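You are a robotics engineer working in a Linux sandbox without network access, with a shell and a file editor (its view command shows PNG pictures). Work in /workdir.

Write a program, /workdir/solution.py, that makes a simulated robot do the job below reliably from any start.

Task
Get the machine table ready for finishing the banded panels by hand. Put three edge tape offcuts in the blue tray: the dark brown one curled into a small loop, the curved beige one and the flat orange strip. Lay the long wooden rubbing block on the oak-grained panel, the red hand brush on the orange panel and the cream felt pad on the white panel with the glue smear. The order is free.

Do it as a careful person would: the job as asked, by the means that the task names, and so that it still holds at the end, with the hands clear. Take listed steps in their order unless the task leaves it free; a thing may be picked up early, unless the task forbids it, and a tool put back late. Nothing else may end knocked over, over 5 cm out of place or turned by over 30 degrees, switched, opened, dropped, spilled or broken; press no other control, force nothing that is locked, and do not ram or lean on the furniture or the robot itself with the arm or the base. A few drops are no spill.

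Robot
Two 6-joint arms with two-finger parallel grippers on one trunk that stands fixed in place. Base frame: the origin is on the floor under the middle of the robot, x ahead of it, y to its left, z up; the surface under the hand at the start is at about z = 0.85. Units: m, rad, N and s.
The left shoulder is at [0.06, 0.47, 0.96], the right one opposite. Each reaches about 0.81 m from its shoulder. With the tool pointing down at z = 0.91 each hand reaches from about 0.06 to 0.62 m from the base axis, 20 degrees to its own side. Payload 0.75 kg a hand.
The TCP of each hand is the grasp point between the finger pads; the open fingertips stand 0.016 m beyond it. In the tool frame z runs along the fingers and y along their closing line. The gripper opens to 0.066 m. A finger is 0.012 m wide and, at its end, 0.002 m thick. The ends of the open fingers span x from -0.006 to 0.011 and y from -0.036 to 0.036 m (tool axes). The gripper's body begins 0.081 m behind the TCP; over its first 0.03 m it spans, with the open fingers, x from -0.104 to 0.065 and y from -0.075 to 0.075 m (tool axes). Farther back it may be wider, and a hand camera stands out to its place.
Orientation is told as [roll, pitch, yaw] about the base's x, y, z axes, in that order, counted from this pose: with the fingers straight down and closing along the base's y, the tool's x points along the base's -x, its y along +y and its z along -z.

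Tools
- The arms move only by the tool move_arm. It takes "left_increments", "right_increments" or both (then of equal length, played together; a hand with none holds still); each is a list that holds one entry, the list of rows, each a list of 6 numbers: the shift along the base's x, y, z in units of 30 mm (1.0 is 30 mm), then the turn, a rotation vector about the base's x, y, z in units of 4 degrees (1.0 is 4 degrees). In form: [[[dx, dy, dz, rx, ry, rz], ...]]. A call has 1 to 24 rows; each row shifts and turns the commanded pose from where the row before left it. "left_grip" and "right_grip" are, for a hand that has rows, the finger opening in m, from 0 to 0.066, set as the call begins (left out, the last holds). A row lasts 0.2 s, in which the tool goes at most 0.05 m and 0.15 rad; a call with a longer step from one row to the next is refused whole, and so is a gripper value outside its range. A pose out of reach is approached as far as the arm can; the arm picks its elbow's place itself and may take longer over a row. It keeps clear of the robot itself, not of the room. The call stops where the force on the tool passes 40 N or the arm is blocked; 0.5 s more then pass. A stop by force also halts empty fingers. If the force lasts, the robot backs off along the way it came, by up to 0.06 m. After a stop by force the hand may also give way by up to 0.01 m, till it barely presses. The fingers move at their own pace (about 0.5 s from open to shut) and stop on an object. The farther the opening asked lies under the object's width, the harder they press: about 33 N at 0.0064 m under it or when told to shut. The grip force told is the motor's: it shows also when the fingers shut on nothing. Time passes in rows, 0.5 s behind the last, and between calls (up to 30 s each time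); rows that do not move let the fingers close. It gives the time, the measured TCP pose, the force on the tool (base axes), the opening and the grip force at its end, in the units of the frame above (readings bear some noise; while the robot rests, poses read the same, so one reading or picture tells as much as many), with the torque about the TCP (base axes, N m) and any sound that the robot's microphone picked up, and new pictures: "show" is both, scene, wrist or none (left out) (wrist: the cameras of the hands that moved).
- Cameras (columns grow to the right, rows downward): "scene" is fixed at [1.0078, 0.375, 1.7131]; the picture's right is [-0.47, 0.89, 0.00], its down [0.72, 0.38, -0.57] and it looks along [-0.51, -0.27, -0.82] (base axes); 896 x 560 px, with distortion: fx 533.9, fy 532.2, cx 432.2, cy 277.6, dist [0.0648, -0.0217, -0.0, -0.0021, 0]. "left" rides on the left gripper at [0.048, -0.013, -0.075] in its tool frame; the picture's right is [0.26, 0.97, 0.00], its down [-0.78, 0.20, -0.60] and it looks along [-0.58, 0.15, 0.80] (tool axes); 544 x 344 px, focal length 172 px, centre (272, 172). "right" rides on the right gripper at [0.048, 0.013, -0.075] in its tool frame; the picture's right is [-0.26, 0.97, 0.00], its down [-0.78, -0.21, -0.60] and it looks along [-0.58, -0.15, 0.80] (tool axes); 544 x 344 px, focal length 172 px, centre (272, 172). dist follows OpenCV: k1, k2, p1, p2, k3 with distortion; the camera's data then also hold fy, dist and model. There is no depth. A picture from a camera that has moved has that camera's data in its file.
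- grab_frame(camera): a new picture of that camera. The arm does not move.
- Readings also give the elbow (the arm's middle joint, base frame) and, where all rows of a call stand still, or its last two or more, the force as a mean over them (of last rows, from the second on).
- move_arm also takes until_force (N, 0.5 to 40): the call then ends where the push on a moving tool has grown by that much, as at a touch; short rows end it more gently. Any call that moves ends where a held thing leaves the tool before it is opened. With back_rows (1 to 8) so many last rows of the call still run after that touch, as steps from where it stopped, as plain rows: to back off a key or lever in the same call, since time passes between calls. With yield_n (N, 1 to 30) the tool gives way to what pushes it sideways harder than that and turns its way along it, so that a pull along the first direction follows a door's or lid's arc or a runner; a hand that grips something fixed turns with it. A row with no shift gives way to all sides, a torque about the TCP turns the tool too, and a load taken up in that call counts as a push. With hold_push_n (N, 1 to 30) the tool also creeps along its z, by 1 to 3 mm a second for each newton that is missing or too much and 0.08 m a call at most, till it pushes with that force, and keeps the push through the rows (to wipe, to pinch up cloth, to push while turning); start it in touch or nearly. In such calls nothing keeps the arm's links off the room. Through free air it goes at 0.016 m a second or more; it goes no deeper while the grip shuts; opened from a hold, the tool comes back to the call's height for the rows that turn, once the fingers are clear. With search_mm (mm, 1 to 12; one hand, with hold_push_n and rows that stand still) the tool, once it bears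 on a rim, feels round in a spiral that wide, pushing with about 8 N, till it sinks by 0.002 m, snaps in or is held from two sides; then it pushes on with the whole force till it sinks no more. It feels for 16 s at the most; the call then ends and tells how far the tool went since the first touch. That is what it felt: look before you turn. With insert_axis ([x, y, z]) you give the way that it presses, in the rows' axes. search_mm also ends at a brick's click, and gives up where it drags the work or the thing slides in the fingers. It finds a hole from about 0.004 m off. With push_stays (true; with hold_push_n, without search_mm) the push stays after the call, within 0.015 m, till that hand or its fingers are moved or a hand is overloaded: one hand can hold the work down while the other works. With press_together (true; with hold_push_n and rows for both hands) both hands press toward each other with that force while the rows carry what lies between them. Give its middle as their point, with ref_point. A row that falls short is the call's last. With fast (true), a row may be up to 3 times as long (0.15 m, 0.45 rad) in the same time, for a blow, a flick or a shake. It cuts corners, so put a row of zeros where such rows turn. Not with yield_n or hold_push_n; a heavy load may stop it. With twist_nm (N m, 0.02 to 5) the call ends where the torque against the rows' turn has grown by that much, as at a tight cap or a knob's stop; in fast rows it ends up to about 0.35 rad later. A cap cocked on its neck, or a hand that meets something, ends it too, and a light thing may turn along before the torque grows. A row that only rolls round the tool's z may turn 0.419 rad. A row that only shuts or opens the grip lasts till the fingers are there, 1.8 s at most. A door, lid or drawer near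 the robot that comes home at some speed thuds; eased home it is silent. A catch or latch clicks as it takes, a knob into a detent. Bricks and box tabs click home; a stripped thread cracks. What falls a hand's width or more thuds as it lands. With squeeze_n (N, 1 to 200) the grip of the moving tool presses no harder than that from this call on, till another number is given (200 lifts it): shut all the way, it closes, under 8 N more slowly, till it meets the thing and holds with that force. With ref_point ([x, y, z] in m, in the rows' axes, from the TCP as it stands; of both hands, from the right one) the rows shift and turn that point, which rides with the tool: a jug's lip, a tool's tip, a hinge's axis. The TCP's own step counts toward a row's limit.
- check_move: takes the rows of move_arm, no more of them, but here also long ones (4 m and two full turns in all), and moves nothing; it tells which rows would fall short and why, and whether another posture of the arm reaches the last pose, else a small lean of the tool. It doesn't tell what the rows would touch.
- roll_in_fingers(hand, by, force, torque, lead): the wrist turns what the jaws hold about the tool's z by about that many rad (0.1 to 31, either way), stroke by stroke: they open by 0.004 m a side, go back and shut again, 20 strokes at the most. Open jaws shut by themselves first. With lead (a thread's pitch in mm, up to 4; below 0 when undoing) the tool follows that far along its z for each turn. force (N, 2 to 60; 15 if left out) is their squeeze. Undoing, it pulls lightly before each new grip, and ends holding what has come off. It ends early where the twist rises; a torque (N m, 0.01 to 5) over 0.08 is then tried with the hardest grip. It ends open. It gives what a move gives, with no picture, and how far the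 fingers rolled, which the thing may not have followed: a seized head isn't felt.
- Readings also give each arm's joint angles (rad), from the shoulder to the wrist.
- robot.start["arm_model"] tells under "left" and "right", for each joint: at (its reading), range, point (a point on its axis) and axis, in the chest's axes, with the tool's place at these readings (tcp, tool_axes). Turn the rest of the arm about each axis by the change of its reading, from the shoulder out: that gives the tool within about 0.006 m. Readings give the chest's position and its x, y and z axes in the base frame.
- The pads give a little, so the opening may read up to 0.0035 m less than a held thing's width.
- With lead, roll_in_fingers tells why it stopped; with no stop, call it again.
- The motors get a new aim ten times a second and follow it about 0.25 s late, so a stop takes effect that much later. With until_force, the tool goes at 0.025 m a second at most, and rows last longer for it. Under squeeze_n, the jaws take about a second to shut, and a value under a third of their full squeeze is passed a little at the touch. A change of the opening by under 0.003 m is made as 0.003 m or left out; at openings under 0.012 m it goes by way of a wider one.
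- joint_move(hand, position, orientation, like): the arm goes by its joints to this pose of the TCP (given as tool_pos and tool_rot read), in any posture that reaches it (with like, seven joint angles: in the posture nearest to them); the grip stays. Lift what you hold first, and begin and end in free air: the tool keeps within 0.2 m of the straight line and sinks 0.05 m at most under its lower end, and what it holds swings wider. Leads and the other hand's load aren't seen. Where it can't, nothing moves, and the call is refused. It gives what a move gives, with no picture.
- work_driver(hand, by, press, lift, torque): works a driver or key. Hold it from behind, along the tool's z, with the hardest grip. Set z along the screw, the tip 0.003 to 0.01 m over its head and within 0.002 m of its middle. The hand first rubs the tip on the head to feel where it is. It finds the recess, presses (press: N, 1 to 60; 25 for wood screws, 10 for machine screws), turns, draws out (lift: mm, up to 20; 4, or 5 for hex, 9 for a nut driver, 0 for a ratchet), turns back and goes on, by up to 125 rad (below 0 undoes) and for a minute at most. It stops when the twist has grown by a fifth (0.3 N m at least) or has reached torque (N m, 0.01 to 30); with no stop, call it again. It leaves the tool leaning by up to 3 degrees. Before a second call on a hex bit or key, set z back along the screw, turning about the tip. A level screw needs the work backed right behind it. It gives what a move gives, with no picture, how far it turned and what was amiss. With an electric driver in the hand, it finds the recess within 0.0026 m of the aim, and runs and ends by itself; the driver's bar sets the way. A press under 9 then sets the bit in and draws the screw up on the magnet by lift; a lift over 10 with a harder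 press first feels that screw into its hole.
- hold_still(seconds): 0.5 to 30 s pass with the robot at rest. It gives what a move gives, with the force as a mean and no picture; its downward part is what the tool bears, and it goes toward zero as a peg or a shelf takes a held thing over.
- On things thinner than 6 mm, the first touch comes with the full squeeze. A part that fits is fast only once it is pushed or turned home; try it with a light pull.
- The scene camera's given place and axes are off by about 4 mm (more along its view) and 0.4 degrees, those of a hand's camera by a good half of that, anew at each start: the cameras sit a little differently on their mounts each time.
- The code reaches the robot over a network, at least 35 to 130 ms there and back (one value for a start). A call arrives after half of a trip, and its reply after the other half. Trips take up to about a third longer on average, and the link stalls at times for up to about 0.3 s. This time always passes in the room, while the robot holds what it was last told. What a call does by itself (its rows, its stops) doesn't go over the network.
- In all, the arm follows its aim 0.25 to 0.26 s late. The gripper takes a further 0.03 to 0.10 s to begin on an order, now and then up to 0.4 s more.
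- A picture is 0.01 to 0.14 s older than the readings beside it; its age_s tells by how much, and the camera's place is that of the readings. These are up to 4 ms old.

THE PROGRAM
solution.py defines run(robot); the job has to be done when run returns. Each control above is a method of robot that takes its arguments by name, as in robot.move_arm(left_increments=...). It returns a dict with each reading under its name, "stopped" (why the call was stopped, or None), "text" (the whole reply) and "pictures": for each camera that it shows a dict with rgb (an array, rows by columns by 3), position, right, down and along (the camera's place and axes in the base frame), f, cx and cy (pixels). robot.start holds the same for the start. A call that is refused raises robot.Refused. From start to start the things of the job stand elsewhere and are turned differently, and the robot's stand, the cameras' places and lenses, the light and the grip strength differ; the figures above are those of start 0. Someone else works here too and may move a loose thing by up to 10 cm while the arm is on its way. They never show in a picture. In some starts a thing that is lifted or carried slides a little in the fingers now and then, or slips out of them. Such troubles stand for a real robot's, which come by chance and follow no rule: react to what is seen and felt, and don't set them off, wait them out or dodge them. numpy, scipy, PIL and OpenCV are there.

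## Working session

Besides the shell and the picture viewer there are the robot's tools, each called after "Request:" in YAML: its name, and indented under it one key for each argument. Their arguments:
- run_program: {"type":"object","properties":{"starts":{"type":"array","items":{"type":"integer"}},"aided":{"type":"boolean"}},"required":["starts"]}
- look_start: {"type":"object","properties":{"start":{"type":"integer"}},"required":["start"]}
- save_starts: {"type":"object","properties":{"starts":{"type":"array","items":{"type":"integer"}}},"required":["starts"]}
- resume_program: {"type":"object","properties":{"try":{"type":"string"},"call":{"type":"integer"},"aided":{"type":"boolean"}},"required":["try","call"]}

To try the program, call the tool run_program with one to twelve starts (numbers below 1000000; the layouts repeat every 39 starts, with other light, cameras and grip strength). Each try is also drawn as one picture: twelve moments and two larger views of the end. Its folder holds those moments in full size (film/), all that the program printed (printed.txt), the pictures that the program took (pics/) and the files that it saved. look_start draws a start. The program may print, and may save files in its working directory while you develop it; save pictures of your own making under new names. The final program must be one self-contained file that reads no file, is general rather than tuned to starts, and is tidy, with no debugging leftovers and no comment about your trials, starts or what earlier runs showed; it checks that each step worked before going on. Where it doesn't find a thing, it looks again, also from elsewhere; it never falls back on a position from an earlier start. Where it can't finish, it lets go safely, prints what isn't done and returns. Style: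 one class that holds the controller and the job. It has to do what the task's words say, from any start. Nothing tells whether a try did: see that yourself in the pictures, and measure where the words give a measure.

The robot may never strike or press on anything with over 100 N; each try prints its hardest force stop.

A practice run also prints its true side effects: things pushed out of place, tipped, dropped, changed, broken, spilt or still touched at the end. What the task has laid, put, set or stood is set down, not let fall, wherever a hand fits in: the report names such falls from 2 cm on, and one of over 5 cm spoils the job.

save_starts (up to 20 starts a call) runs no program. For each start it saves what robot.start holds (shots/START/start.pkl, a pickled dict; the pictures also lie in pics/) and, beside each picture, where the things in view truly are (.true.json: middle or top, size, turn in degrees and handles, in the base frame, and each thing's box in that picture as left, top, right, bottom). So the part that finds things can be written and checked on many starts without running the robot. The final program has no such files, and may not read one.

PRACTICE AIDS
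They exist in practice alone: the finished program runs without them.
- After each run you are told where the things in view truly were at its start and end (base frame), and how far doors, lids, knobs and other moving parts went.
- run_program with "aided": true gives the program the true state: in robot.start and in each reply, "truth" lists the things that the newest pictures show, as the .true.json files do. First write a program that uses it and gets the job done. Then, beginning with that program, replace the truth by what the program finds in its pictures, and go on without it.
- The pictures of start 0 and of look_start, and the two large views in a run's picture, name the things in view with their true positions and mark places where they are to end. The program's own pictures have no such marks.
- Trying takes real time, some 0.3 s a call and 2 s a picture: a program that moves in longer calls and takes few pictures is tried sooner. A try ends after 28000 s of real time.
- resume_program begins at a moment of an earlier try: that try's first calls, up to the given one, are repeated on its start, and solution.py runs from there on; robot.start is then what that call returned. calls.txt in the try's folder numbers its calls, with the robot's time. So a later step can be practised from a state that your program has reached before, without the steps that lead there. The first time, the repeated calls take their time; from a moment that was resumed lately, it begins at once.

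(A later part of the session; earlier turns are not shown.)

Request:
run_program:
  starts: [80,87,81,53,56,57,58,59,60,61,62,63]
  aided: true

```text
start 80: the program ran to its end; ended at 322 s after 203 calls; force stops 0; side effects: none; picture: runs/019_start80/film.png
truly, at the start (base frame, m): curled dark offcut middle [0.362, 0.15, 0.859], turned 120.0 degrees; blue offcut tray middle [0.511, 0.01, 0.872], turned 90.0 degrees; curled tape offcut middle [0.408, -0.011, 0.861], turned 102.0 degrees; wooden rubbing block middle [0.363, -0.165, 0.866], turned -21.0 degrees; oak drawer panel middle [0.681, -0.09, 0.859], turned 90.0 degrees; hand brush middle [0.437, 0.361, 0.889], turned -105.0 degrees; orange shelf panel middle [0.784, 0.226, 0.859], turned 65.0 degrees; hard felt pad middle [0.272, -0.029, 0.862], turned 89.0 degrees; white door panel middle [0.534, -0.351, 0.859], turned 180.0 degrees; tape offcut middle [0.499, -0.143, 0.85], turned -173.0 degrees; tape offcut middle [0.472, 0.023, 0.854], turned 90.0 degrees; tape offcut middle [0.497, 0.011, 0.854], turned 90.0 degrees; tape offcut middle [0.524, 0.019, 0.854], turned 90.0 degrees; tool drawer middle [0.362, -0.197, 0.677], slid to 0.0 (shut 0.0, open 0.34); spares drawer middle [0.362, 0.263, 0.677], slid to 0.0 (shut 0.0, open 0.34)
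truly, at the end (base frame, m): curled dark offcut middle [0.501, -0.033, 0.864], turned 140.0 degrees; blue offcut tray middle [0.511, 0.01, 0.872], turned 90.0 degrees; curled tape offcut middle [0.522, 0.037, 0.866], turned 109.0 degrees; wooden rubbing block middle [0.681, -0.14, 0.884], turned 45.0 degrees; oak drawer panel middle [0.681, -0.09, 0.859], turned 90.0 degrees; hand brush middle [0.815, 0.181, 0.907], turned 161.0 degrees; orange shelf panel middle [0.784, 0.226, 0.859], turned 65.0 degrees; hard felt pad middle [0.534, -0.351, 0.88], turned 38.0 degrees; white door panel middle [0.534, -0.351, 0.859], turned 180.0 degrees; tape offcut middle [0.532, 0.007, 0.855], turned -133.0 degrees; glue pot lid middle [0.62, 0.54, 0.976], turned to -0.0 degrees (shut 0.0, open 105.0); pressure roller middle [0.63, 0.408, 0.884], turned to 0.0 degrees (shut 0.0, open 360.0); spares drawer middle [0.362, 0.263, 0.677], slid to 0.0 (shut 0.0, open 0.34); glue roller middle [0.686, 0.422, 0.884], turned to 0.0 degrees (shut 0.0, open 360.0); tool drawer middle [0.362, -0.197, 0.677], slid to 0.0 (shut 0.0, open 0.34); ring spanner middle [0.433, 0.773, 0.854], turned -155.0 degrees
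truly, parts that move: tool drawer slides from 0 (shut) to 340 (open) mm: 0 at the start, 0 to 0 on the way, 0 at the end; spares drawer slides from 0 (shut) to 340 (open) mm: 0 at the start, 0 to 0 on the way, 0 at the end; glue pot lid turns from 0 (shut) to 105 (open) degrees: -0 at the start, -0 to -0 on the way, -0 at the end; pressure roller turns from 0 (shut) to 360 (open) degrees: 0 at the start, 0 to 0 on the way, 0 at the end; glue roller turns from 0 (shut) to 360 (open) degrees: 0 at the start, 0 to 0 on the way, 0 at the end
Trying again: the curve is not where it was seen.
Done: all six things are seen in their places.

start 87: the program ran to its end; ended at 308 s after 194 calls; force stops 2, the hardest at 40 N; side effects: none; picture: runs/019_start87/film.png
truly, at the start (base frame, m): curled dark offcut middle [0.349, 0.104, 0.859], turned 137.0 degrees; blue offcut tray middle [0.484, -0.06, 0.872], turned -97.0 degrees; curled tape offcut middle [0.325, -0.088, 0.861], turned -18.0 degrees; wooden rubbing block middle [0.503, -0.297, 0.866], turned 165.0 degrees; oak drawer panel middle [0.702, -0.19, 0.859], turned 90.0 degrees; hand brush middle [0.513, 0.229, 0.889], turned 109.0 degrees; orange shelf panel middle [0.751, 0.134, 0.859], turned 66.0 degrees; hard felt pad middle [0.301, -0.205, 0.862], turned -171.0 degrees; white door panel middle [0.538, -0.451, 0.859], turned 172.0 degrees; tape offcut middle [0.418, -0.202, 0.85], turned -89.0 degrees; tape offcut middle [0.47, -0.067, 0.854], turned -97.0 degrees; tape offcut middle [0.498, -0.063, 0.854], turned -97.0 degrees; tape offcut middle [0.521, -0.078, 0.854], turned -97.0 degrees; spares drawer middle [0.362, 0.163, 0.677], slid to 0.0 (shut 0.0, open 0.34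)
truly, at the end (base frame, m): curled dark offcut middle [0.501, -0.019, 0.864], turned 135.0 degrees; blue offcut tray middle [0.484, -0.06, 0.872], turned -97.0 degrees; curled tape offcut middle [0.442, -0.065, 0.866], turned -106.0 degrees; wooden rubbing block middle [0.703, -0.209, 0.884], turned -135.0 degrees; oak drawer panel middle [0.702, -0.19, 0.859], turned 90.0 degrees; hand brush middle [0.795, 0.127, 0.907], turned 156.0 degrees; orange shelf panel middle [0.751, 0.134, 0.859], turned 66.0 degrees; hard felt pad middle [0.54, -0.452, 0.88], turned -173.0 degrees; white door panel middle [0.538, -0.451, 0.859], turned 172.0 degrees; tape offcut middle [0.492, -0.084, 0.855], turned 1.0 degrees; glue pot lid middle [0.62, 0.44, 0.976], turned to -0.0 degrees (shut 0.0, open 105.0); ring spanner middle [0.433, 0.673, 0.854], turned -155.0 degrees; pressure roller middle [0.63, 0.308, 0.884], turned to 0.0 degrees (shut 0.0, open 360.0); tool drawer middle [0.362, -0.297, 0.677], slid to 0.0 (shut 0.0, open 0.34); tape offcut middle [0.472, -0.071, 0.854], turned -97.0 degrees; glue roller middle [0.686, 0.322, 0.884], turned to 0.0 degrees (shut 0.0, open 360.0)
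truly, parts that move: spares drawer slides from 0 (shut) to 340 (open) mm: 0 at the start, 0 to 0 on the way, 0 at the end; glue pot lid turns from 0 (shut) to 105 (open) degrees: -0 at the start, -0 to -0 on the way, -0 at the end; pressure roller turns from 0 (shut) to 360 (open) degrees: 0 at the start, 0 to 0 on the way, 0 at the end; tool drawer slides from 0 (shut) to 340 (open) mm: 0 at the start, 0 to 0 on the way, 0 at the end; glue roller turns from 0 (shut) to 360 (open) degrees: 0 at the start, 0 to 0 on the way, 0 at the end; pinch roller turns from 0 (shut) to 360 (open) degrees: -0.3 at the start, -0.3 to -0.3 on the way, -0.3 at the end
Trying again: stopped in row 3 (left hand): the force on the tool passed its limit at 40 N (the readings are from after the stop); the commanded pose is now the measured one.
Trying again: stopped in row 2 (left hand): the force on the tool passed its limit at 40 N (the readings are from after the stop); the commanded pose is now the measured one.
Done: all six things are seen in their places.

start 81: the program ran to its end; ended at 277 s after 182 calls; force stops 0; side effects: none; picture: runs/019_start81/film.png
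truly, at the start (base frame, m): curled dark offcut middle [0.318, 0.31, 0.859], turned -149.0 degrees; blue offcut tray middle [0.42, 0.073, 0.872], turned 90.0 degrees; curled tape offcut middle [0.277, 0.139, 0.861], turned 8.0 degrees; wooden rubbing block middle [0.344, -0.145, 0.866], turned -10.0 degrees; oak drawer panel middle [0.59, -0.027, 0.859], turned 90.0 degrees; hand brush middle [0.43, 0.272, 0.889], turned 90.0 degrees; orange shelf panel middle [0.629, 0.292, 0.859], turned -3.0 degrees; hard felt pad middle [0.263, -0.014, 0.862], turned 10.0 degrees; white door panel middle [0.43, -0.277, 0.859], turned 0.0 degrees; tape offcut middle [0.446, -0.06, 0.85], turned -87.0 degrees; tape offcut middle [0.381, 0.086, 0.854], turned 90.0 degrees; tape offcut middle [0.406, 0.074, 0.854], turned 90.0 degrees; tape offcut middle [0.433, 0.082, 0.854], turned 90.0 degrees; part label middle [0.59, -0.027, 0.868], turned 90.0 degrees; tool drawer middle [0.362, -0.097, 0.677], slid to 0.0 (shut 0.0, open 0.34)
truly, at the end (base frame, m): curled dark offcut middle [0.402, 0.108, 0.865], turned 115.0 degrees; blue offcut tray middle [0.42, 0.073, 0.872], turned 90.0 degrees; curled tape offcut middle [0.464, 0.08, 0.865], turned 79.0 degrees; wooden rubbing block middle [0.59, -0.059, 0.884], turned 53.0 degrees; oak drawer panel middle [0.59, -0.027, 0.859], turned 90.0 degrees; hand brush middle [0.635, 0.297, 0.907], turned 154.0 degrees; orange shelf panel middle [0.629, 0.292, 0.859], turned -3.0 degrees; hard felt pad middle [0.43, -0.277, 0.88], turned -23.0 degrees; white door panel middle [0.43, -0.277, 0.859], turned 0.0 degrees; tape offcut middle [0.429, 0.095, 0.855], turned 72.0 degrees; pressure roller middle [0.63, 0.508, 0.884], turned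 to 0.0 degrees (shut 0.0, open 360.0); tape offcut middle [0.381, 0.086, 0.854], turned 90.0 degrees; spares drawer middle [0.362, 0.363, 0.677], slid to 0.0 (shut 0.0, open 0.34); glue pot lid middle [0.62, 0.64, 0.976], turned to -0.0 degrees (shut 0.0, open 105.0); tape offcut middle [0.406, 0.074, 0.854], turned 90.0 degrees; tape offcut middle [0.433, 0.082, 0.854], turned 90.0 degrees
truly, parts that move: tool drawer slides from 0 (shut) to 340 (open) mm: 0 at the start, 0 to 0 on the way, 0 at the end; pressure roller turns from 0 (shut) to 360 (open) degrees: 0 at the start, 0 to 0 on the way, 0 at the end; spares drawer slides from 0 (shut) to 340 (open) mm: 0 at the start, 0 to 0 on the way, 0 at the end; glue pot lid turns from 0 (shut) to 105 (open) degrees: -0 at the start, -0 to -0 on the way, -0 at the end; glue roller turns from 0 (shut) to 360 (open) degrees: 0 at the start, 0 to 0 on the way, 0 at the end
Done: all six things are seen in their places.

start 53: the program ran to its end; ended at 268 s after 183 calls; force stops 0; side effects: none; picture: runs/019_start53/film.png
truly, at the start (base frame, m): curled dark offcut middle [0.392, 0.379, 0.859], turned 165.0 degrees; blue offcut tray middle [0.478, 0.219, 0.872], turned 81.0 degrees; curled tape offcut middle [0.309, 0.247, 0.861], turned 27.0 degrees; wooden rubbing block middle [0.385, -0.016, 0.866], turned 175.0 degrees; oak drawer panel middle [0.641, 0.11, 0.859], turned 90.0 degrees; hand brush middle [0.374, 0.53, 0.889], turned -22.0 degrees; orange shelf panel middle [0.754, 0.427, 0.859], turned 25.0 degrees; hard felt pad middle [0.3, 0.099, 0.862], turned 159.0 degrees; white door panel middle [0.466, -0.155, 0.859], turned -176.0 degrees; tape offcut middle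 [0.5, 0.001, 0.85], turned 96.0 degrees; tape offcut middle [0.441, 0.238, 0.854], turned 81.0 degrees; tape offcut middle [0.464, 0.222, 0.854], turned 81.0 degrees; tape offcut middle [0.492, 0.226, 0.854], turned 81.0 degrees; part label middle [0.641, 0.11, 0.868], turned 90.0 degrees
truly, at the end (base frame, m): curled dark offcut middle [0.468, 0.191, 0.864], turned 124.0 degrees; blue offcut tray middle [0.478, 0.219, 0.872], turned 81.0 degrees; curled tape offcut middle [0.52, 0.229, 0.866], turned 74.0 degrees; wooden rubbing block middle [0.643, 0.129, 0.884], turned 128.0 degrees; oak drawer panel middle [0.641, 0.11, 0.859], turned 90.0 degrees; hand brush middle [0.757, 0.423, 0.907], turned -171.0 degrees; orange shelf panel middle [0.754, 0.427, 0.859], turned 25.0 degrees; hard felt pad middle [0.41, -0.134, 0.88], turned 124.0 degrees; white door panel middle [0.466, -0.155, 0.859], turned -176.0 degrees; tape offcut middle [0.492, 0.216, 0.855], turned 7.0 degrees; tape offcut middle [0.441, 0.238, 0.854], turned 81.0 degrees; tape offcut middle [0.464, 0.222, 0.854], turned 81.0 degrees; tape offcut middle [0.492, 0.226, 0.854], turned 81.0 degrees; spares drawer middle [0.362, 0.463, 0.677], slid to 0.0 (shut 0.0, open 0.34); pressure roller middle [0.63, 0.608, 0.884], turned to 0.0 degrees (shut 0.0, open 360.0)
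truly, parts that move: spares drawer slides from 0 (shut) to 340 (open) mm: 0 at the start, 0 to 0 on the way, 0 at the end; pressure roller turns from 0 (shut) to 360 (open) degrees: 0 at the start, 0 to 0 on the way, 0 at the end; glue roller turns from 0 (shut) to 360 (open) degrees: 0 at the start, 0 to 0 on the way, 0 at the end; glue pot lid turns from 0 (shut) to 105 (open) degrees: -0 at the start, -0 to -0 on the way, -0 at the end; tool drawer slides from 0 (shut) to 340 (open) mm: 0 at the start, 0 to 0 on the way, 0 at the end
Done: all six things are seen in their places.

start 56: the program ran to its end; ended at 440 s after 272 calls; force stops 1, the hardest at 40 N; side effects: none; picture: runs/019_start56/film.png
truly, at the start (base frame, m): curled dark offcut middle [0.328, 0.142, 0.859], turned 158.0 degrees; blue offcut tray middle [0.509, -0.058, 0.872], turned -83.0 degrees; curled tape offcut middle [0.355, -0.022, 0.861], turned -51.0 degrees; wooden rubbing block middle [0.505, -0.243, 0.866], turned -165.0 degrees; oak drawer panel middle [0.684, -0.14, 0.859], turned 90.0 degrees; hand brush middle [0.395, 0.266, 0.889], turned 21.0 degrees; orange shelf panel middle [0.729, 0.195, 0.859], turned 152.0 degrees; hard felt pad middle [0.332, -0.2, 0.862], turned 93.0 degrees; white door panel middle [0.593, -0.415, 0.859], turned 177.0 degrees; tape offcut middle [0.517, -0.174, 0.85], turned 14.0 degrees; tape offcut middle [0.498, -0.069, 0.854], turned -83.0 degrees; tape offcut middle [0.523, -0.057, 0.854], turned -83.0 degrees; tape offcut middle [0.549, -0.066, 0.854], turned -83.0 degrees; spares drawer middle [0.412, 0.213, 0.677], slid to 0.0 (shut 0.0, open 0.34)
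truly, at the end (base frame, m): curled dark offcut middle [0.524, -0.019, 0.864], turned 122.0 degrees; blue offcut tray middle [0.51, -0.055, 0.872], turned -83.0 degrees; curled tape offcut middle [0.483, -0.074, 0.866], turned -87.0 degrees; wooden rubbing block middle [0.684, -0.181, 0.884], turned -135.0 degrees; oak drawer panel middle [0.684, -0.14, 0.859], turned 90.0 degrees; hand brush middle [0.73, 0.186, 0.907], turned 152.0 degrees; orange shelf panel middle [0.729, 0.195, 0.859], turned 152.0 degrees; hard felt pad middle [0.582, -0.415, 0.88], turned 42.0 degrees; white door panel middle [0.593, -0.415, 0.859], turned 177.0 degrees; tape offcut middle [0.54, -0.088, 0.865], turned -95.0 degrees; glue pot lid middle [0.67, 0.49, 0.976], turned to -0.0 degrees (shut 0.0, open 105.0); pressure roller middle [0.68, 0.358, 0.884], turned to 0.0 degrees (shut 0.0, open 360.0); ring spanner middle [0.483, 0.723, 0.854], turned -155.0 degrees; tool drawer middle [0.412, -0.247, 0.677], slid to 0.0 (shut 0.0, open 0.34); main switch middle [0.273, 0.55, 0.655], turned to 60.0 degrees (shut 0.0, open 60.0); shelf label middle [0.677, 0.268, 0.868], turned 152.0 degrees
truly, parts that move: spares drawer slides from 0 (shut) to 340 (open) mm: 0 at the start, 0 to 0 on the way, 0 at the end; glue pot lid turns from 0 (shut) to 105 (open) degrees: -0 at the start, -0 to -0 on the way, -0 at the end; pressure roller turns from 0 (shut) to 360 (open) degrees: 0 at the start, 0 to 0 on the way, 0 at the end; main switch turns from 0 (shut) to 60 (open) degrees: 60 at the start, 60 to 60 on the way, 60 at the end; tool drawer slides from 0 (shut) to 340 (open) mm: 0 at the start, 0 to 0 on the way, 0 at the end; glue roller turns from 0 (shut) to 360 (open) degrees: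 0 at the start, 0 to 0 on the way, 0 at the end; emergency stop button slides from 0 (shut) to 8 (open) mm: 0 at the start, 0 to 0 on the way, 0 at the end
Trying again: the brush is not where it was seen.
Trying again: the brush is not where it was seen.
Trying again: the brush is not where it was seen.
Trying again: the strip did not come along.
Trying again: stopped in row 1 (right hand): the force on the tool passed its limit at 40 N (the readings are from after the stop); the commanded pose is now the measured one.
Done: all six things are seen in their places.

start 57: the program ran to its end; ended at 300 s after 187 calls; force stops 0; side effects: none; picture: runs/019_start57/film.png
truly, at the start (base frame, m): curled dark offcut middle [0.311, 0.193, 0.859], turned 2.0 degrees; blue offcut tray middle [0.389, 0.01, 0.872], turned 90.0 degrees; curled tape offcut middle [0.293, 0.067, 0.861], turned -95.0 degrees; wooden rubbing block middle [0.327, -0.218, 0.866], turned 9.0 degrees; oak drawer panel middle [0.559, -0.09, 0.859], turned 90.0 degrees; hand brush middle [0.294, 0.378, 0.889], turned -80.0 degrees; orange shelf panel middle [0.538, 0.23, 0.859], turned 6.0 degrees; hard felt pad middle [0.306, -0.127, 0.862], turned 165.0 degrees; white door panel middle [0.415, -0.363, 0.859], turned 172.0 degrees; tape offcut middle [0.439, -0.151, 0.85], turned 172.0 degrees; tape offcut middle [0.35, 0.023, 0.854], turned 90.0 degrees; tape offcut middle [0.375, 0.011, 0.854], turned 90.0 degrees; tape offcut middle [0.402, 0.019, 0.854], turned 90.0 degrees; part label middle [0.559, -0.09, 0.868], turned 90.0 degrees; shelf label middle [0.622, 0.199, 0.868], turned 6.0 degrees; spares drawer middle [0.362, 0.263, 0.677], slid to 0.0 (shut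 0.0, open 0.34)
truly, at the end (base frame, m): curled dark offcut middle [0.414, 0.03, 0.864], turned -88.0 degrees; blue offcut tray middle [0.392, 0.009, 0.872], turned 89.0 degrees; curled tape offcut middle [0.356, 0.012, 0.866], turned -110.0 degrees; wooden rubbing block middle [0.551, -0.11, 0.884], turned -113.0 degrees; oak drawer panel middle [0.559, -0.09, 0.859], turned 90.0 degrees; hand brush middle [0.546, 0.237, 0.907], turned 179.0 degrees; orange shelf panel middle [0.538, 0.23, 0.859], turned 6.0 degrees; hard felt pad middle [0.417, -0.36, 0.88], turned 135.0 degrees; white door panel middle [0.419, -0.359, 0.859], turned 172.0 degrees; tape offcut middle [0.41, -0.007, 0.855], turned 180.0 degrees; glue pot lid middle [0.62, 0.54, 0.976], turned to -0.0 degrees (shut 0.0, open 105.0); pressure roller middle [0.63, 0.408, 0.884], turned to 0.0 degrees (shut 0.0, open 360.0); spares drawer middle [0.362, 0.263, 0.677], slid to 0.0 (shut 0.0, open 0.34); glue roller middle [0.686, 0.422, 0.884], turned to 0.0 degrees (shut 0.0, open 360.0); shelf label middle [0.622, 0.199, 0.868], turned 6.0 degrees; tape offcut middle [0.351, 0.022, 0.854], turned 90.0 degrees
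truly, parts that move: spares drawer slides from 0 (shut) to 340 (open) mm: 0 at the start, 0 to 0 on the way, 0 at the end; glue pot lid turns from 0 (shut) to 105 (open) degrees: -0 at the start, -0 to -0 on the way, -0 at the end; pressure roller turns from 0 (shut) to 360 (open) degrees: 0 at the start, 0 to 0 on the way, 0 at the end; glue roller turns from 0 (shut) to 360 (open) degrees: 0 at the start, 0 to 0 on the way, 0 at the end; tool drawer slides from 0 (shut) to 340 (open) mm: 0 at the start, 0 to 0 on the way, 0 at the end
Trying again: the loop has moved.
Done: all six things are seen in their places.

start 58: the program ran to its end; ended at 291 s after 191 calls; force stops 0; side effects: none; picture: runs/019_start58/film.png
truly, at the start (base frame, m): curled dark offcut middle [0.291, 0.166, 0.859], turned 95.0 degrees; blue offcut tray middle [0.385, 0.01, 0.872], turned 90.0 degrees; curled tape offcut middle [0.259, 0.038, 0.861], turned -112.0 degrees; wooden rubbing block middle [0.339, -0.228, 0.866], turned 177.0 degrees; oak drawer panel middle [0.555, -0.09, 0.859], turned 90.0 degrees; hand brush middle [0.359, 0.364, 0.889], turned -119.0 degrees; orange shelf panel middle [0.634, 0.256, 0.859], turned -152.0 degrees; hard felt pad middle [0.261, -0.137, 0.862], turned 26.0 degrees; white door panel middle [0.41, -0.368, 0.859], turned 3.0 degrees; tape offcut middle [0.428, -0.155, 0.85], turned -147.0 degrees; tape offcut middle [0.346, 0.023, 0.854], turned 90.0 degrees; tape offcut middle [0.371, 0.011, 0.854], turned 90.0 degrees; tape offcut middle [0.398, 0.019, 0.854], turned 90.0 degrees; part label middle [0.555, -0.09, 0.868], turned 90.0 degrees; shelf label middle [0.545, 0.253, 0.868], turned -152.0 degrees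; tool drawer middle [0.362, -0.197, 0.677], slid to 0.0 (shut 0.0, open 0.34)
truly, at the end (base frame, m): curled dark offcut middle [0.397, 0.018, 0.865], turned 111.0 degrees; blue offcut tray middle [0.385, 0.01, 0.872], turned 90.0 degrees; curled tape offcut middle [0.341, 0.019, 0.866], turned -103.0 degrees; wooden rubbing block middle [0.555, -0.11, 0.884], turned -128.0 degrees; oak drawer panel middle [0.555, -0.09, 0.859], turned 90.0 degrees; hand brush middle [0.636, 0.248, 0.907], turned -175.0 degrees; orange shelf panel middle [0.634, 0.256, 0.859], turned -152.0 degrees; hard felt pad middle [0.4, -0.36, 0.88], turned -4.0 degrees; white door panel middle [0.41, -0.368, 0.859], turned 3.0 degrees; tape offcut middle [0.405, -0.001, 0.855], turned -179.0 degrees; shelf label middle [0.545, 0.253, 0.868], turned -152.0 degrees; glue pot lid middle [0.62, 0.54, 0.976], turned to -0.0 degrees (shut 0.0, open 105.0); pressure roller middle [0.63, 0.408, 0.884], turned to 0.0 degrees (shut 0.0, open 360.0); spares drawer middle [0.362, 0.263, 0.677], slid to 0.0 (shut 0.0, open 0.34); glue roller middle [0.686, 0.422, 0.884], turned to 0.0 degrees (shut 0.0, open 360.0); ring spanner middle [0.433, 0.773, 0.854], turned -155.0 degrees
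truly, parts that move: tool drawer slides from 0 (shut) to 340 (open) mm: 0 at the start, 0 to 0 on the way, 0 at the end; glue pot lid turns from 0 (shut) to 105 (open) degrees: -0 at the start, -0 to -0 on the way, -0 at the end; pressure roller turns from 0 (shut) to 360 (open) degrees: 0 at the start, 0 to 0 on the way, 0 at the end; spares drawer slides from 0 (shut) to 340 (open) mm: 0 at the start, 0 to 0 on the way, 0 at the end; glue roller turns from 0 (shut) to 360 (open) degrees: 0 at the start, 0 to 0 on the way, 0 at the end
Done: all six things are seen in their places.

start 59: the program ran to its end; ended at 268 s after 179 calls; force stops 0; side effects: none; picture: runs/019_start59/film.png
truly, at the start (base frame, m): curled dark offcut middle [0.322, 0.101, 0.859], turned -112.0 degrees; blue offcut tray middle [0.459, -0.032, 0.872], turned -2.0 degrees; curled tape offcut middle [0.28, -0.036, 0.861], turned 56.0 degrees; wooden rubbing block middle [0.458, -0.242, 0.866], turned -14.0 degrees; oak drawer panel middle [0.659, -0.14, 0.859], turned 90.0 degrees; hand brush middle [0.364, 0.264, 0.889], turned 19.0 degrees; orange shelf panel middle [0.683, 0.212, 0.859], turned -2.0 degrees; hard felt pad middle [0.294, -0.211, 0.862], turned -62.0 degrees; white door panel middle [0.502, -0.415, 0.859], turned -168.0 degrees; tape offcut middle [0.446, -0.173, 0.85], turned -171.0 degrees; tape offcut middle [0.461, -0.018, 0.854], turned -2.0 degrees; tape offcut middle [0.473, 0.007, 0.854], turned -2.0 degrees; tape offcut middle [0.468, -0.045, 0.854], turned -2.0 degrees; spares drawer middle [0.362, 0.213, 0.677], slid to 0.0 (shut 0.0, open 0.34)
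truly, at the end (base frame, m): curled dark offcut middle [0.484, -0.016, 0.865], turned -162.0 degrees; blue offcut tray middle [0.459, -0.032, 0.872], turned -2.0 degrees; curled tape offcut middle [0.443, -0.069, 0.865], turned -18.0 degrees; wooden rubbing block middle [0.661, -0.148, 0.884], turned 53.0 degrees; oak drawer panel middle [0.659, -0.14, 0.859], turned 90.0 degrees; hand brush middle [0.683, 0.217, 0.907], turned 155.0 degrees; orange shelf panel middle [0.683, 0.212, 0.859], turned -2.0 degrees; hard felt pad middle [0.502, -0.416, 0.88], turned -48.0 degrees; white door panel middle [0.502, -0.415, 0.859], turned -168.0 degrees; tape offcut middle [0.475, -0.031, 0.855], turned 179.0 degrees; glue pot lid middle [0.62, 0.49, 0.976], turned to -0.0 degrees (shut 0.0, open 105.0); pressure roller middle [0.63, 0.358, 0.884], turned to 0.0 degrees (shut 0.0, open 360.0); ring spanner middle [0.433, 0.723, 0.854], turned -155.0 degrees; glue roller middle [0.686, 0.372, 0.884], turned to 0.0 degrees (shut 0.0, open 360.0); tool drawer middle [0.362, -0.247, 0.677], slid to 0.0 (shut 0.0, open 0.34); spares drawer middle [0.362, 0.213, 0.677], slid to 0.0 (shut 0.0, open 0.34)
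truly, parts that move: spares drawer slides from 0 (shut) to 340 (open) mm: 0 at the start, 0 to 0 on the way, 0 at the end; glue pot lid turns from 0 (shut) to 105 (open) degrees: -0 at the start, -0 to -0 on the way, -0 at the end; pressure roller turns from 0 (shut) to 360 (open) degrees: 0 at the start, 0 to 0 on the way, 0 at the end; glue roller turns from 0 (shut) to 360 (open) degrees: 0 at the start, 0 to 0 on the way, 0 at the end; tool drawer slides from 0 (shut) to 340 (open) mm: 0 at the start, 0 to 0 on the way, 0 at the end; main switch turns from 0 (shut) to 60 (open) degrees: 60 at the start, 60 to 60 on the way, 60 at the end
Done: all six things are seen in their places.

start 60: the program ran to its end; ended at 324 s after 206 calls; force stops 0; side effects: none; picture: runs/019_start60/film.png
truly, at the start (base frame, m): curled dark offcut middle [0.368, 0.185, 0.859], turned -24.0 degrees; blue offcut tray middle [0.472, -0.04, 0.872], turned 90.0 degrees; curled tape offcut middle [0.303, -0.064, 0.861], turned -133.0 degrees; wooden rubbing block middle [0.388, -0.232, 0.866], turned 172.0 degrees; oak drawer panel middle [0.642, -0.14, 0.859], turned 90.0 degrees; hand brush middle [0.503, 0.304, 0.889], turned -75.0 degrees; orange shelf panel middle [0.765, 0.188, 0.859], turned 6.0 degrees; hard felt pad middle [0.342, -0.16, 0.862], turned 0.0 degrees; white door panel middle [0.519, -0.399, 0.859], turned 14.0 degrees; tape offcut middle [0.476, -0.17, 0.85], turned 14.0 degrees; tape offcut middle [0.433, -0.027, 0.854], turned 90.0 degrees; tape offcut middle [0.458, -0.039, 0.854], turned 90.0 degrees; tape offcut middle [0.485, -0.031, 0.854], turned 90.0 degrees; tool drawer middle [0.362, -0.247, 0.677], slid to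 0.0 (shut 0.0, open 0.34); part label middle [0.642, -0.14, 0.868], turned 90.0 degrees
truly, at the end (base frame, m): curled dark offcut middle [0.484, -0.032, 0.865], turned -53.0 degrees; blue offcut tray middle [0.472, -0.04, 0.872], turned 90.0 degrees; curled tape offcut middle [0.437, -0.063, 0.866], turned -104.0 degrees; wooden rubbing block middle [0.641, -0.148, 0.884], turned -127.0 degrees; oak drawer panel middle [0.642, -0.14, 0.859], turned 90.0 degrees; hand brush middle [0.674, 0.215, 0.907], turned -32.0 degrees; orange shelf panel middle [0.765, 0.188, 0.859], turned 6.0 degrees; hard felt pad middle [0.521, -0.4, 0.88], turned -39.0 degrees; white door panel middle [0.519, -0.399, 0.859], turned 14.0 degrees; tape offcut middle [0.491, -0.05, 0.855], turned 0.0 degrees; glue pot lid middle [0.62, 0.49, 0.976], turned to -0.0 degrees (shut 0.0, open 105.0); pressure roller middle [0.63, 0.358, 0.884], turned to 0.0 degrees (shut 0.0, open 360.0); ring spanner middle [0.433, 0.723, 0.854], turned -155.0 degrees; glue roller middle [0.686, 0.372, 0.884], turned to 0.0 degrees (shut 0.0, open 360.0); tool drawer middle [0.362, -0.247, 0.677], slid to 0.0 (shut 0.0, open 0.34); spares drawer middle [0.362, 0.213, 0.677], slid to 0.0 (shut 0.0, open 0.34)
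truly, parts that move: tool drawer slides from 0 (shut) to 340 (open) mm: 0 at the start, 0 to 0 on the way, 0 at the end; glue pot lid turns from 0 (shut) to 105 (open) degrees: -0 at the start, -0 to -0 on the way, -0 at the end; pressure roller turns from 0 (shut) to 360 (open) degrees: 0 at the start, 0 to 0 on the way, 0 at the end; glue roller turns from 0 (shut) to 360 (open) degrees: 0 at the start, 0 to 0 on the way, 0 at the end; spares drawer slides from 0 (shut) to 340 (open) mm: 0 at the start, 0 to 0 on the way, 0 at the end
Trying again: the block is not where it was seen.
Done: all six things are seen in their places.

start 61: the program ran to its end; ended at 361 s after 230 calls; force stops 0; side effects: none; picture: runs/019_start61/film.png
truly, at the start (base frame, m): curled dark offcut middle [0.413, 0.227, 0.859], turned -82.0 degrees; blue offcut tray middle [0.47, 0.01, 0.872], turned 90.0 degrees; curled tape offcut middle [0.31, 0.102, 0.861], turned 69.0 degrees; wooden rubbing block middle [0.43, -0.21, 0.866], turned 0.0 degrees; oak drawer panel middle [0.64, -0.09, 0.859], turned 90.0 degrees; hand brush middle [0.503, 0.394, 0.889], turned -88.0 degrees; orange shelf panel middle [0.75, 0.23, 0.859], turned -146.0 degrees; hard felt pad middle [0.342, -0.121, 0.862], turned -179.0 degrees; white door panel middle [0.48, -0.34, 0.859], turned 0.0 degrees; tape offcut middle [0.502, -0.112, 0.85], turned -154.0 degrees; tape offcut middle [0.431, 0.023, 0.854], turned 90.0 degrees; tape offcut middle [0.456, 0.011, 0.854], turned 90.0 degrees; tape offcut middle [0.483, 0.019, 0.854], turned 90.0 degrees; part label middle [0.64, -0.09, 0.868], turned 90.0 degrees; shelf label middle [0.661, 0.218, 0.868], turned -146.0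 degrees; tool drawer middle [0.412, -0.147, 0.677], slid to 0.0 (shut 0.0, open 0.34)
truly, at the end (base frame, m): curled dark offcut middle [0.487, 0.011, 0.864], turned -74.0 degrees; blue offcut tray middle [0.47, 0.01, 0.872], turned 90.0 degrees; curled tape offcut middle [0.434, 0.024, 0.866], turned -106.0 degrees; wooden rubbing block middle [0.639, -0.121, 0.884], turned -128.0 degrees; oak drawer panel middle [0.64, -0.09, 0.859], turned 90.0 degrees; hand brush middle [0.743, 0.216, 0.907], turned -175.0 degrees; orange shelf panel middle [0.75, 0.23, 0.859], turned -146.0 degrees; hard felt pad middle [0.481, -0.338, 0.88], turned 157.0 degrees; white door panel middle [0.48, -0.34, 0.859], turned 0.0 degrees; tape offcut middle [0.475, 0.039, 0.855], turned 85.0 degrees; spares drawer middle [0.412, 0.313, 0.677], slid to 0.0 (shut 0.0, open 0.34); glue pot lid middle [0.67, 0.59, 0.976], turned to -0.0 degrees (shut 0.0, open 105.0); pressure roller middle [0.68, 0.458, 0.884], turned to 0.0 degrees (shut 0.0, open 360.0)
truly, parts that move: tool drawer slides from 0 (shut) to 340 (open) mm: 0 at the start, 0 to 0 on the way, 0 at the end; spares drawer slides from 0 (shut) to 340 (open) mm: 0 at the start, 0 to 0 on the way, 0 at the end; glue pot lid turns from 0 (shut) to 105 (open) degrees: -0 at the start, -0 to -0 on the way, -0 at the end; pressure roller turns from 0 (shut) to 360 (open) degrees: 0 at the start, 0 to 0 on the way, 0 at the end; glue roller turns from 0 (shut) to 360 (open) degrees: 0 at the start, 0 to 0 on the way, 0 at the end
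Trying again: the block is not where it was seen.
Done: all six things are seen in their places.

start 62: the program ran to its end; ended at 306 s after 197 calls; force stops 0; side effects: none; picture: runs/019_start62/film.png
truly, at the start (base frame, m): curled dark offcut middle [0.352, 0.058, 0.859], turned 26.0 degrees; blue offcut tray middle [0.49, -0.09, 0.872], turned 90.0 degrees; curled tape offcut middle [0.388, -0.06, 0.861], turned -87.0 degrees; wooden rubbing block middle [0.466, -0.305, 0.866], turned 7.0 degrees; oak drawer panel middle [0.66, -0.19, 0.859], turned 90.0 degrees; hand brush middle [0.377, 0.221, 0.889], turned -23.0 degrees; orange shelf panel middle [0.66, 0.11, 0.859], turned 90.0 degrees; hard felt pad middle [0.264, -0.105, 0.862], turned 64.0 degrees; white door panel middle [0.462, -0.434, 0.859], turned 177.0 degrees; tape offcut middle [0.441, -0.236, 0.85], turned -176.0 degrees; tape offcut middle [0.451, -0.077, 0.854], turned 90.0 degrees; tape offcut middle [0.476, -0.089, 0.854], turned 90.0 degrees; tape offcut middle [0.503, -0.081, 0.854], turned 90.0 degrees; spares drawer middle [0.362, 0.163, 0.677], slid to 0.0 (shut 0.0, open 0.34)
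truly, at the end (base frame, m): curled dark offcut middle [0.515, -0.084, 0.864], turned 73.0 degrees; blue offcut tray middle [0.49, -0.09, 0.872], turned 90.0 degrees; curled tape offcut middle [0.463, -0.08, 0.866], turned -100.0 degrees; wooden rubbing block middle [0.661, -0.201, 0.884], turned 52.0 degrees; oak drawer panel middle [0.66, -0.19, 0.859], turned 90.0 degrees; hand brush middle [0.629, 0.179, 0.907], turned -46.0 degrees; orange shelf panel middle [0.66, 0.11, 0.859], turned 90.0 degrees; hard felt pad middle [0.463, -0.433, 0.88], turned 4.0 degrees; white door panel middle [0.462, -0.434, 0.859], turned 177.0 degrees; tape offcut middle [0.499, -0.093, 0.855], turned -179.0 degrees; glue pot lid middle [0.62, 0.44, 0.976], turned to -0.0 degrees (shut 0.0, open 105.0); ring spanner middle [0.433, 0.673, 0.854], turned -155.0 degrees; pressure roller middle [0.63, 0.308, 0.884], turned to 0.0 degrees (shut 0.0, open 360.0); tool drawer middle [0.362, -0.297, 0.677], slid to 0.0 (shut 0.0, open 0.34); tape offcut middle [0.476, -0.093, 0.854], turned 90.0 degrees; tape offcut middle [0.451, -0.077, 0.854], turned 90.0 degrees
truly, parts that move: spares drawer slides from 0 (shut) to 340 (open) mm: 0 at the start, 0 to 0 on the way, 0 at the end; glue pot lid turns from 0 (shut) to 105 (open) degrees: -0 at the start, -0 to -0 on the way, -0 at the end; pressure roller turns from 0 (shut) to 360 (open) degrees: 0 at the start, 0 to 0 on the way, 0 at the end; tool drawer slides from 0 (shut) to 340 (open) mm: 0 at the start, 0 to 0 on the way, 0 at the end; glue roller turns from 0 (shut) to 360 (open) degrees: 0 at the start, 0 to 0 on the way, 0 at the end
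Trying again: the pad has moved.
Done: all six things are seen in their places.

start 63: the program ran to its end; ended at 575 s after 357 calls; force stops 1, the hardest at 40 N; side effects: none; picture: runs/019_start63/film.png
truly, at the start (base frame, m): curled dark offcut middle [0.322, 0.192, 0.859], turned 165.0 degrees; blue offcut tray middle [0.42, -0.028, 0.872], turned 90.0 degrees; curled tape offcut middle [0.28, 0.037, 0.861], turned 102.0 degrees; wooden rubbing block middle [0.318, -0.217, 0.866], turned 174.0 degrees; oak drawer panel middle [0.59, -0.128, 0.859], turned 90.0 degrees; hand brush middle [0.452, 0.261, 0.889], turned 86.0 degrees; orange shelf panel middle [0.711, 0.17, 0.859], turned -156.0 degrees; hard felt pad middle [0.254, -0.125, 0.862], turned -108.0 degrees; white door panel middle [0.394, -0.38, 0.859], turned 2.0 degrees; tape offcut middle [0.33, -0.08, 0.85], turned 83.0 degrees; tape offcut middle [0.381, -0.015, 0.854], turned 90.0 degrees; tape offcut middle [0.406, -0.027, 0.854], turned 90.0 degrees; tape offcut middle [0.433, -0.019, 0.854], turned 90.0 degrees; part label middle [0.59, -0.128, 0.868], turned 90.0 degrees; shelf label middle [0.622, 0.175, 0.868], turned -156.0 degrees; tool drawer middle [0.362, -0.197, 0.677], slid to 0.0 (shut 0.0, open 0.34)
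truly, at the end (base frame, m): curled dark offcut middle [0.417, -0.017, 0.875], turned 143.0 degrees; blue offcut tray middle [0.423, -0.028, 0.872], turned 91.0 degrees; curled tape offcut middle [0.467, -0.05, 0.865], turned 77.0 degrees; wooden rubbing block middle [0.593, -0.138, 0.884], turned 61.0 degrees; oak drawer panel middle [0.59, -0.128, 0.859], turned 90.0 degrees; hand brush middle [0.708, 0.158, 0.907], turned 173.0 degrees; orange shelf panel middle [0.711, 0.17, 0.859], turned -156.0 degrees; hard felt pad middle [0.394, -0.381, 0.88], turned -155.0 degrees; white door panel middle [0.394, -0.38, 0.859], turned 2.0 degrees; tape offcut middle [0.415, -0.077, 0.855], turned -177.0 degrees; glue pot lid middle [0.62, 0.54, 0.976], turned to -0.0 degrees (shut 0.0, open 105.0); pressure roller middle [0.63, 0.408, 0.884], turned to 0.0 degrees (shut 0.0, open 360.0); spares drawer middle [0.362, 0.263, 0.677], slid to 0.0 (shut 0.0, open 0.34); glue roller middle [0.686, 0.422, 0.884], turned to 0.0 degrees (shut 0.0, open 360.0); shelf label middle [0.622, 0.175, 0.868], turned -156.0 degrees; ring spanner middle [0.433, 0.773, 0.854], turned -155.0 degrees
truly, parts that move: tool drawer slides from 0 (shut) to 340 (open) mm: 0 at the start, 0 to 0 on the way, 0 at the end; glue pot lid turns from 0 (shut) to 105 (open) degrees: -0 at the start, -0 to -0 on the way, -0 at the end; pressure roller turns from 0 (shut) to 360 (open) degrees: 0 at the start, 0 to 0 on the way, 0 at the end; spares drawer slides from 0 (shut) to 340 (open) mm: 0 at the start, 0 to 0 on the way, 0 at the end; glue roller turns from 0 (shut) to 360 (open) degrees: 0 at the start, 0 to 0 on the way, 0 at the end; emergency stop button slides from 0 (shut) to 8 (open) mm: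 0 at the start, 0 to 0 on the way, 0 at the end
Trying again: stopped in row 1 (right hand): the force on the tool passed its limit at 40 N (the readings are from after the stop); the commanded pose is now the measured one.
Trying again: the curve is not seen where it was laid.
Trying again: the curve is not where it was seen.
Trying again: the curve is not where it was seen.
Trying again: the curve is not where it was seen.
Trying again: the curve is not where it was seen.
Trying again: the curve is not where it was seen.
Trying again: the fingers did not get round the curve.
Trying again: the curve is not where it was seen.
Trying again: the curve is not where it was seen.
Trying again: the curve is not where it was seen.
Trying again: the curve is not where it was seen.
Not done: the curve has not been laid in the tray.
```

```bash
cd /workdir; ls; wc -l src/*.py; ls runs | tail -15
```

```text
dev
pics
runs
shots
solution.py
src
start0
view
  110 src/debug.py
  267 src/p1.py
  302 src/p2.py
  157 src/p3.py
  142 src/p4.py
  518 src/p5.py
 1496 total
018_start65
018_start68
018_start69
019_start53
019_start56
019_start57
019_start58
019_start59
019_start60
019_start61
019_start62
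019_start63
019_start80
019_start81
019_start87
```

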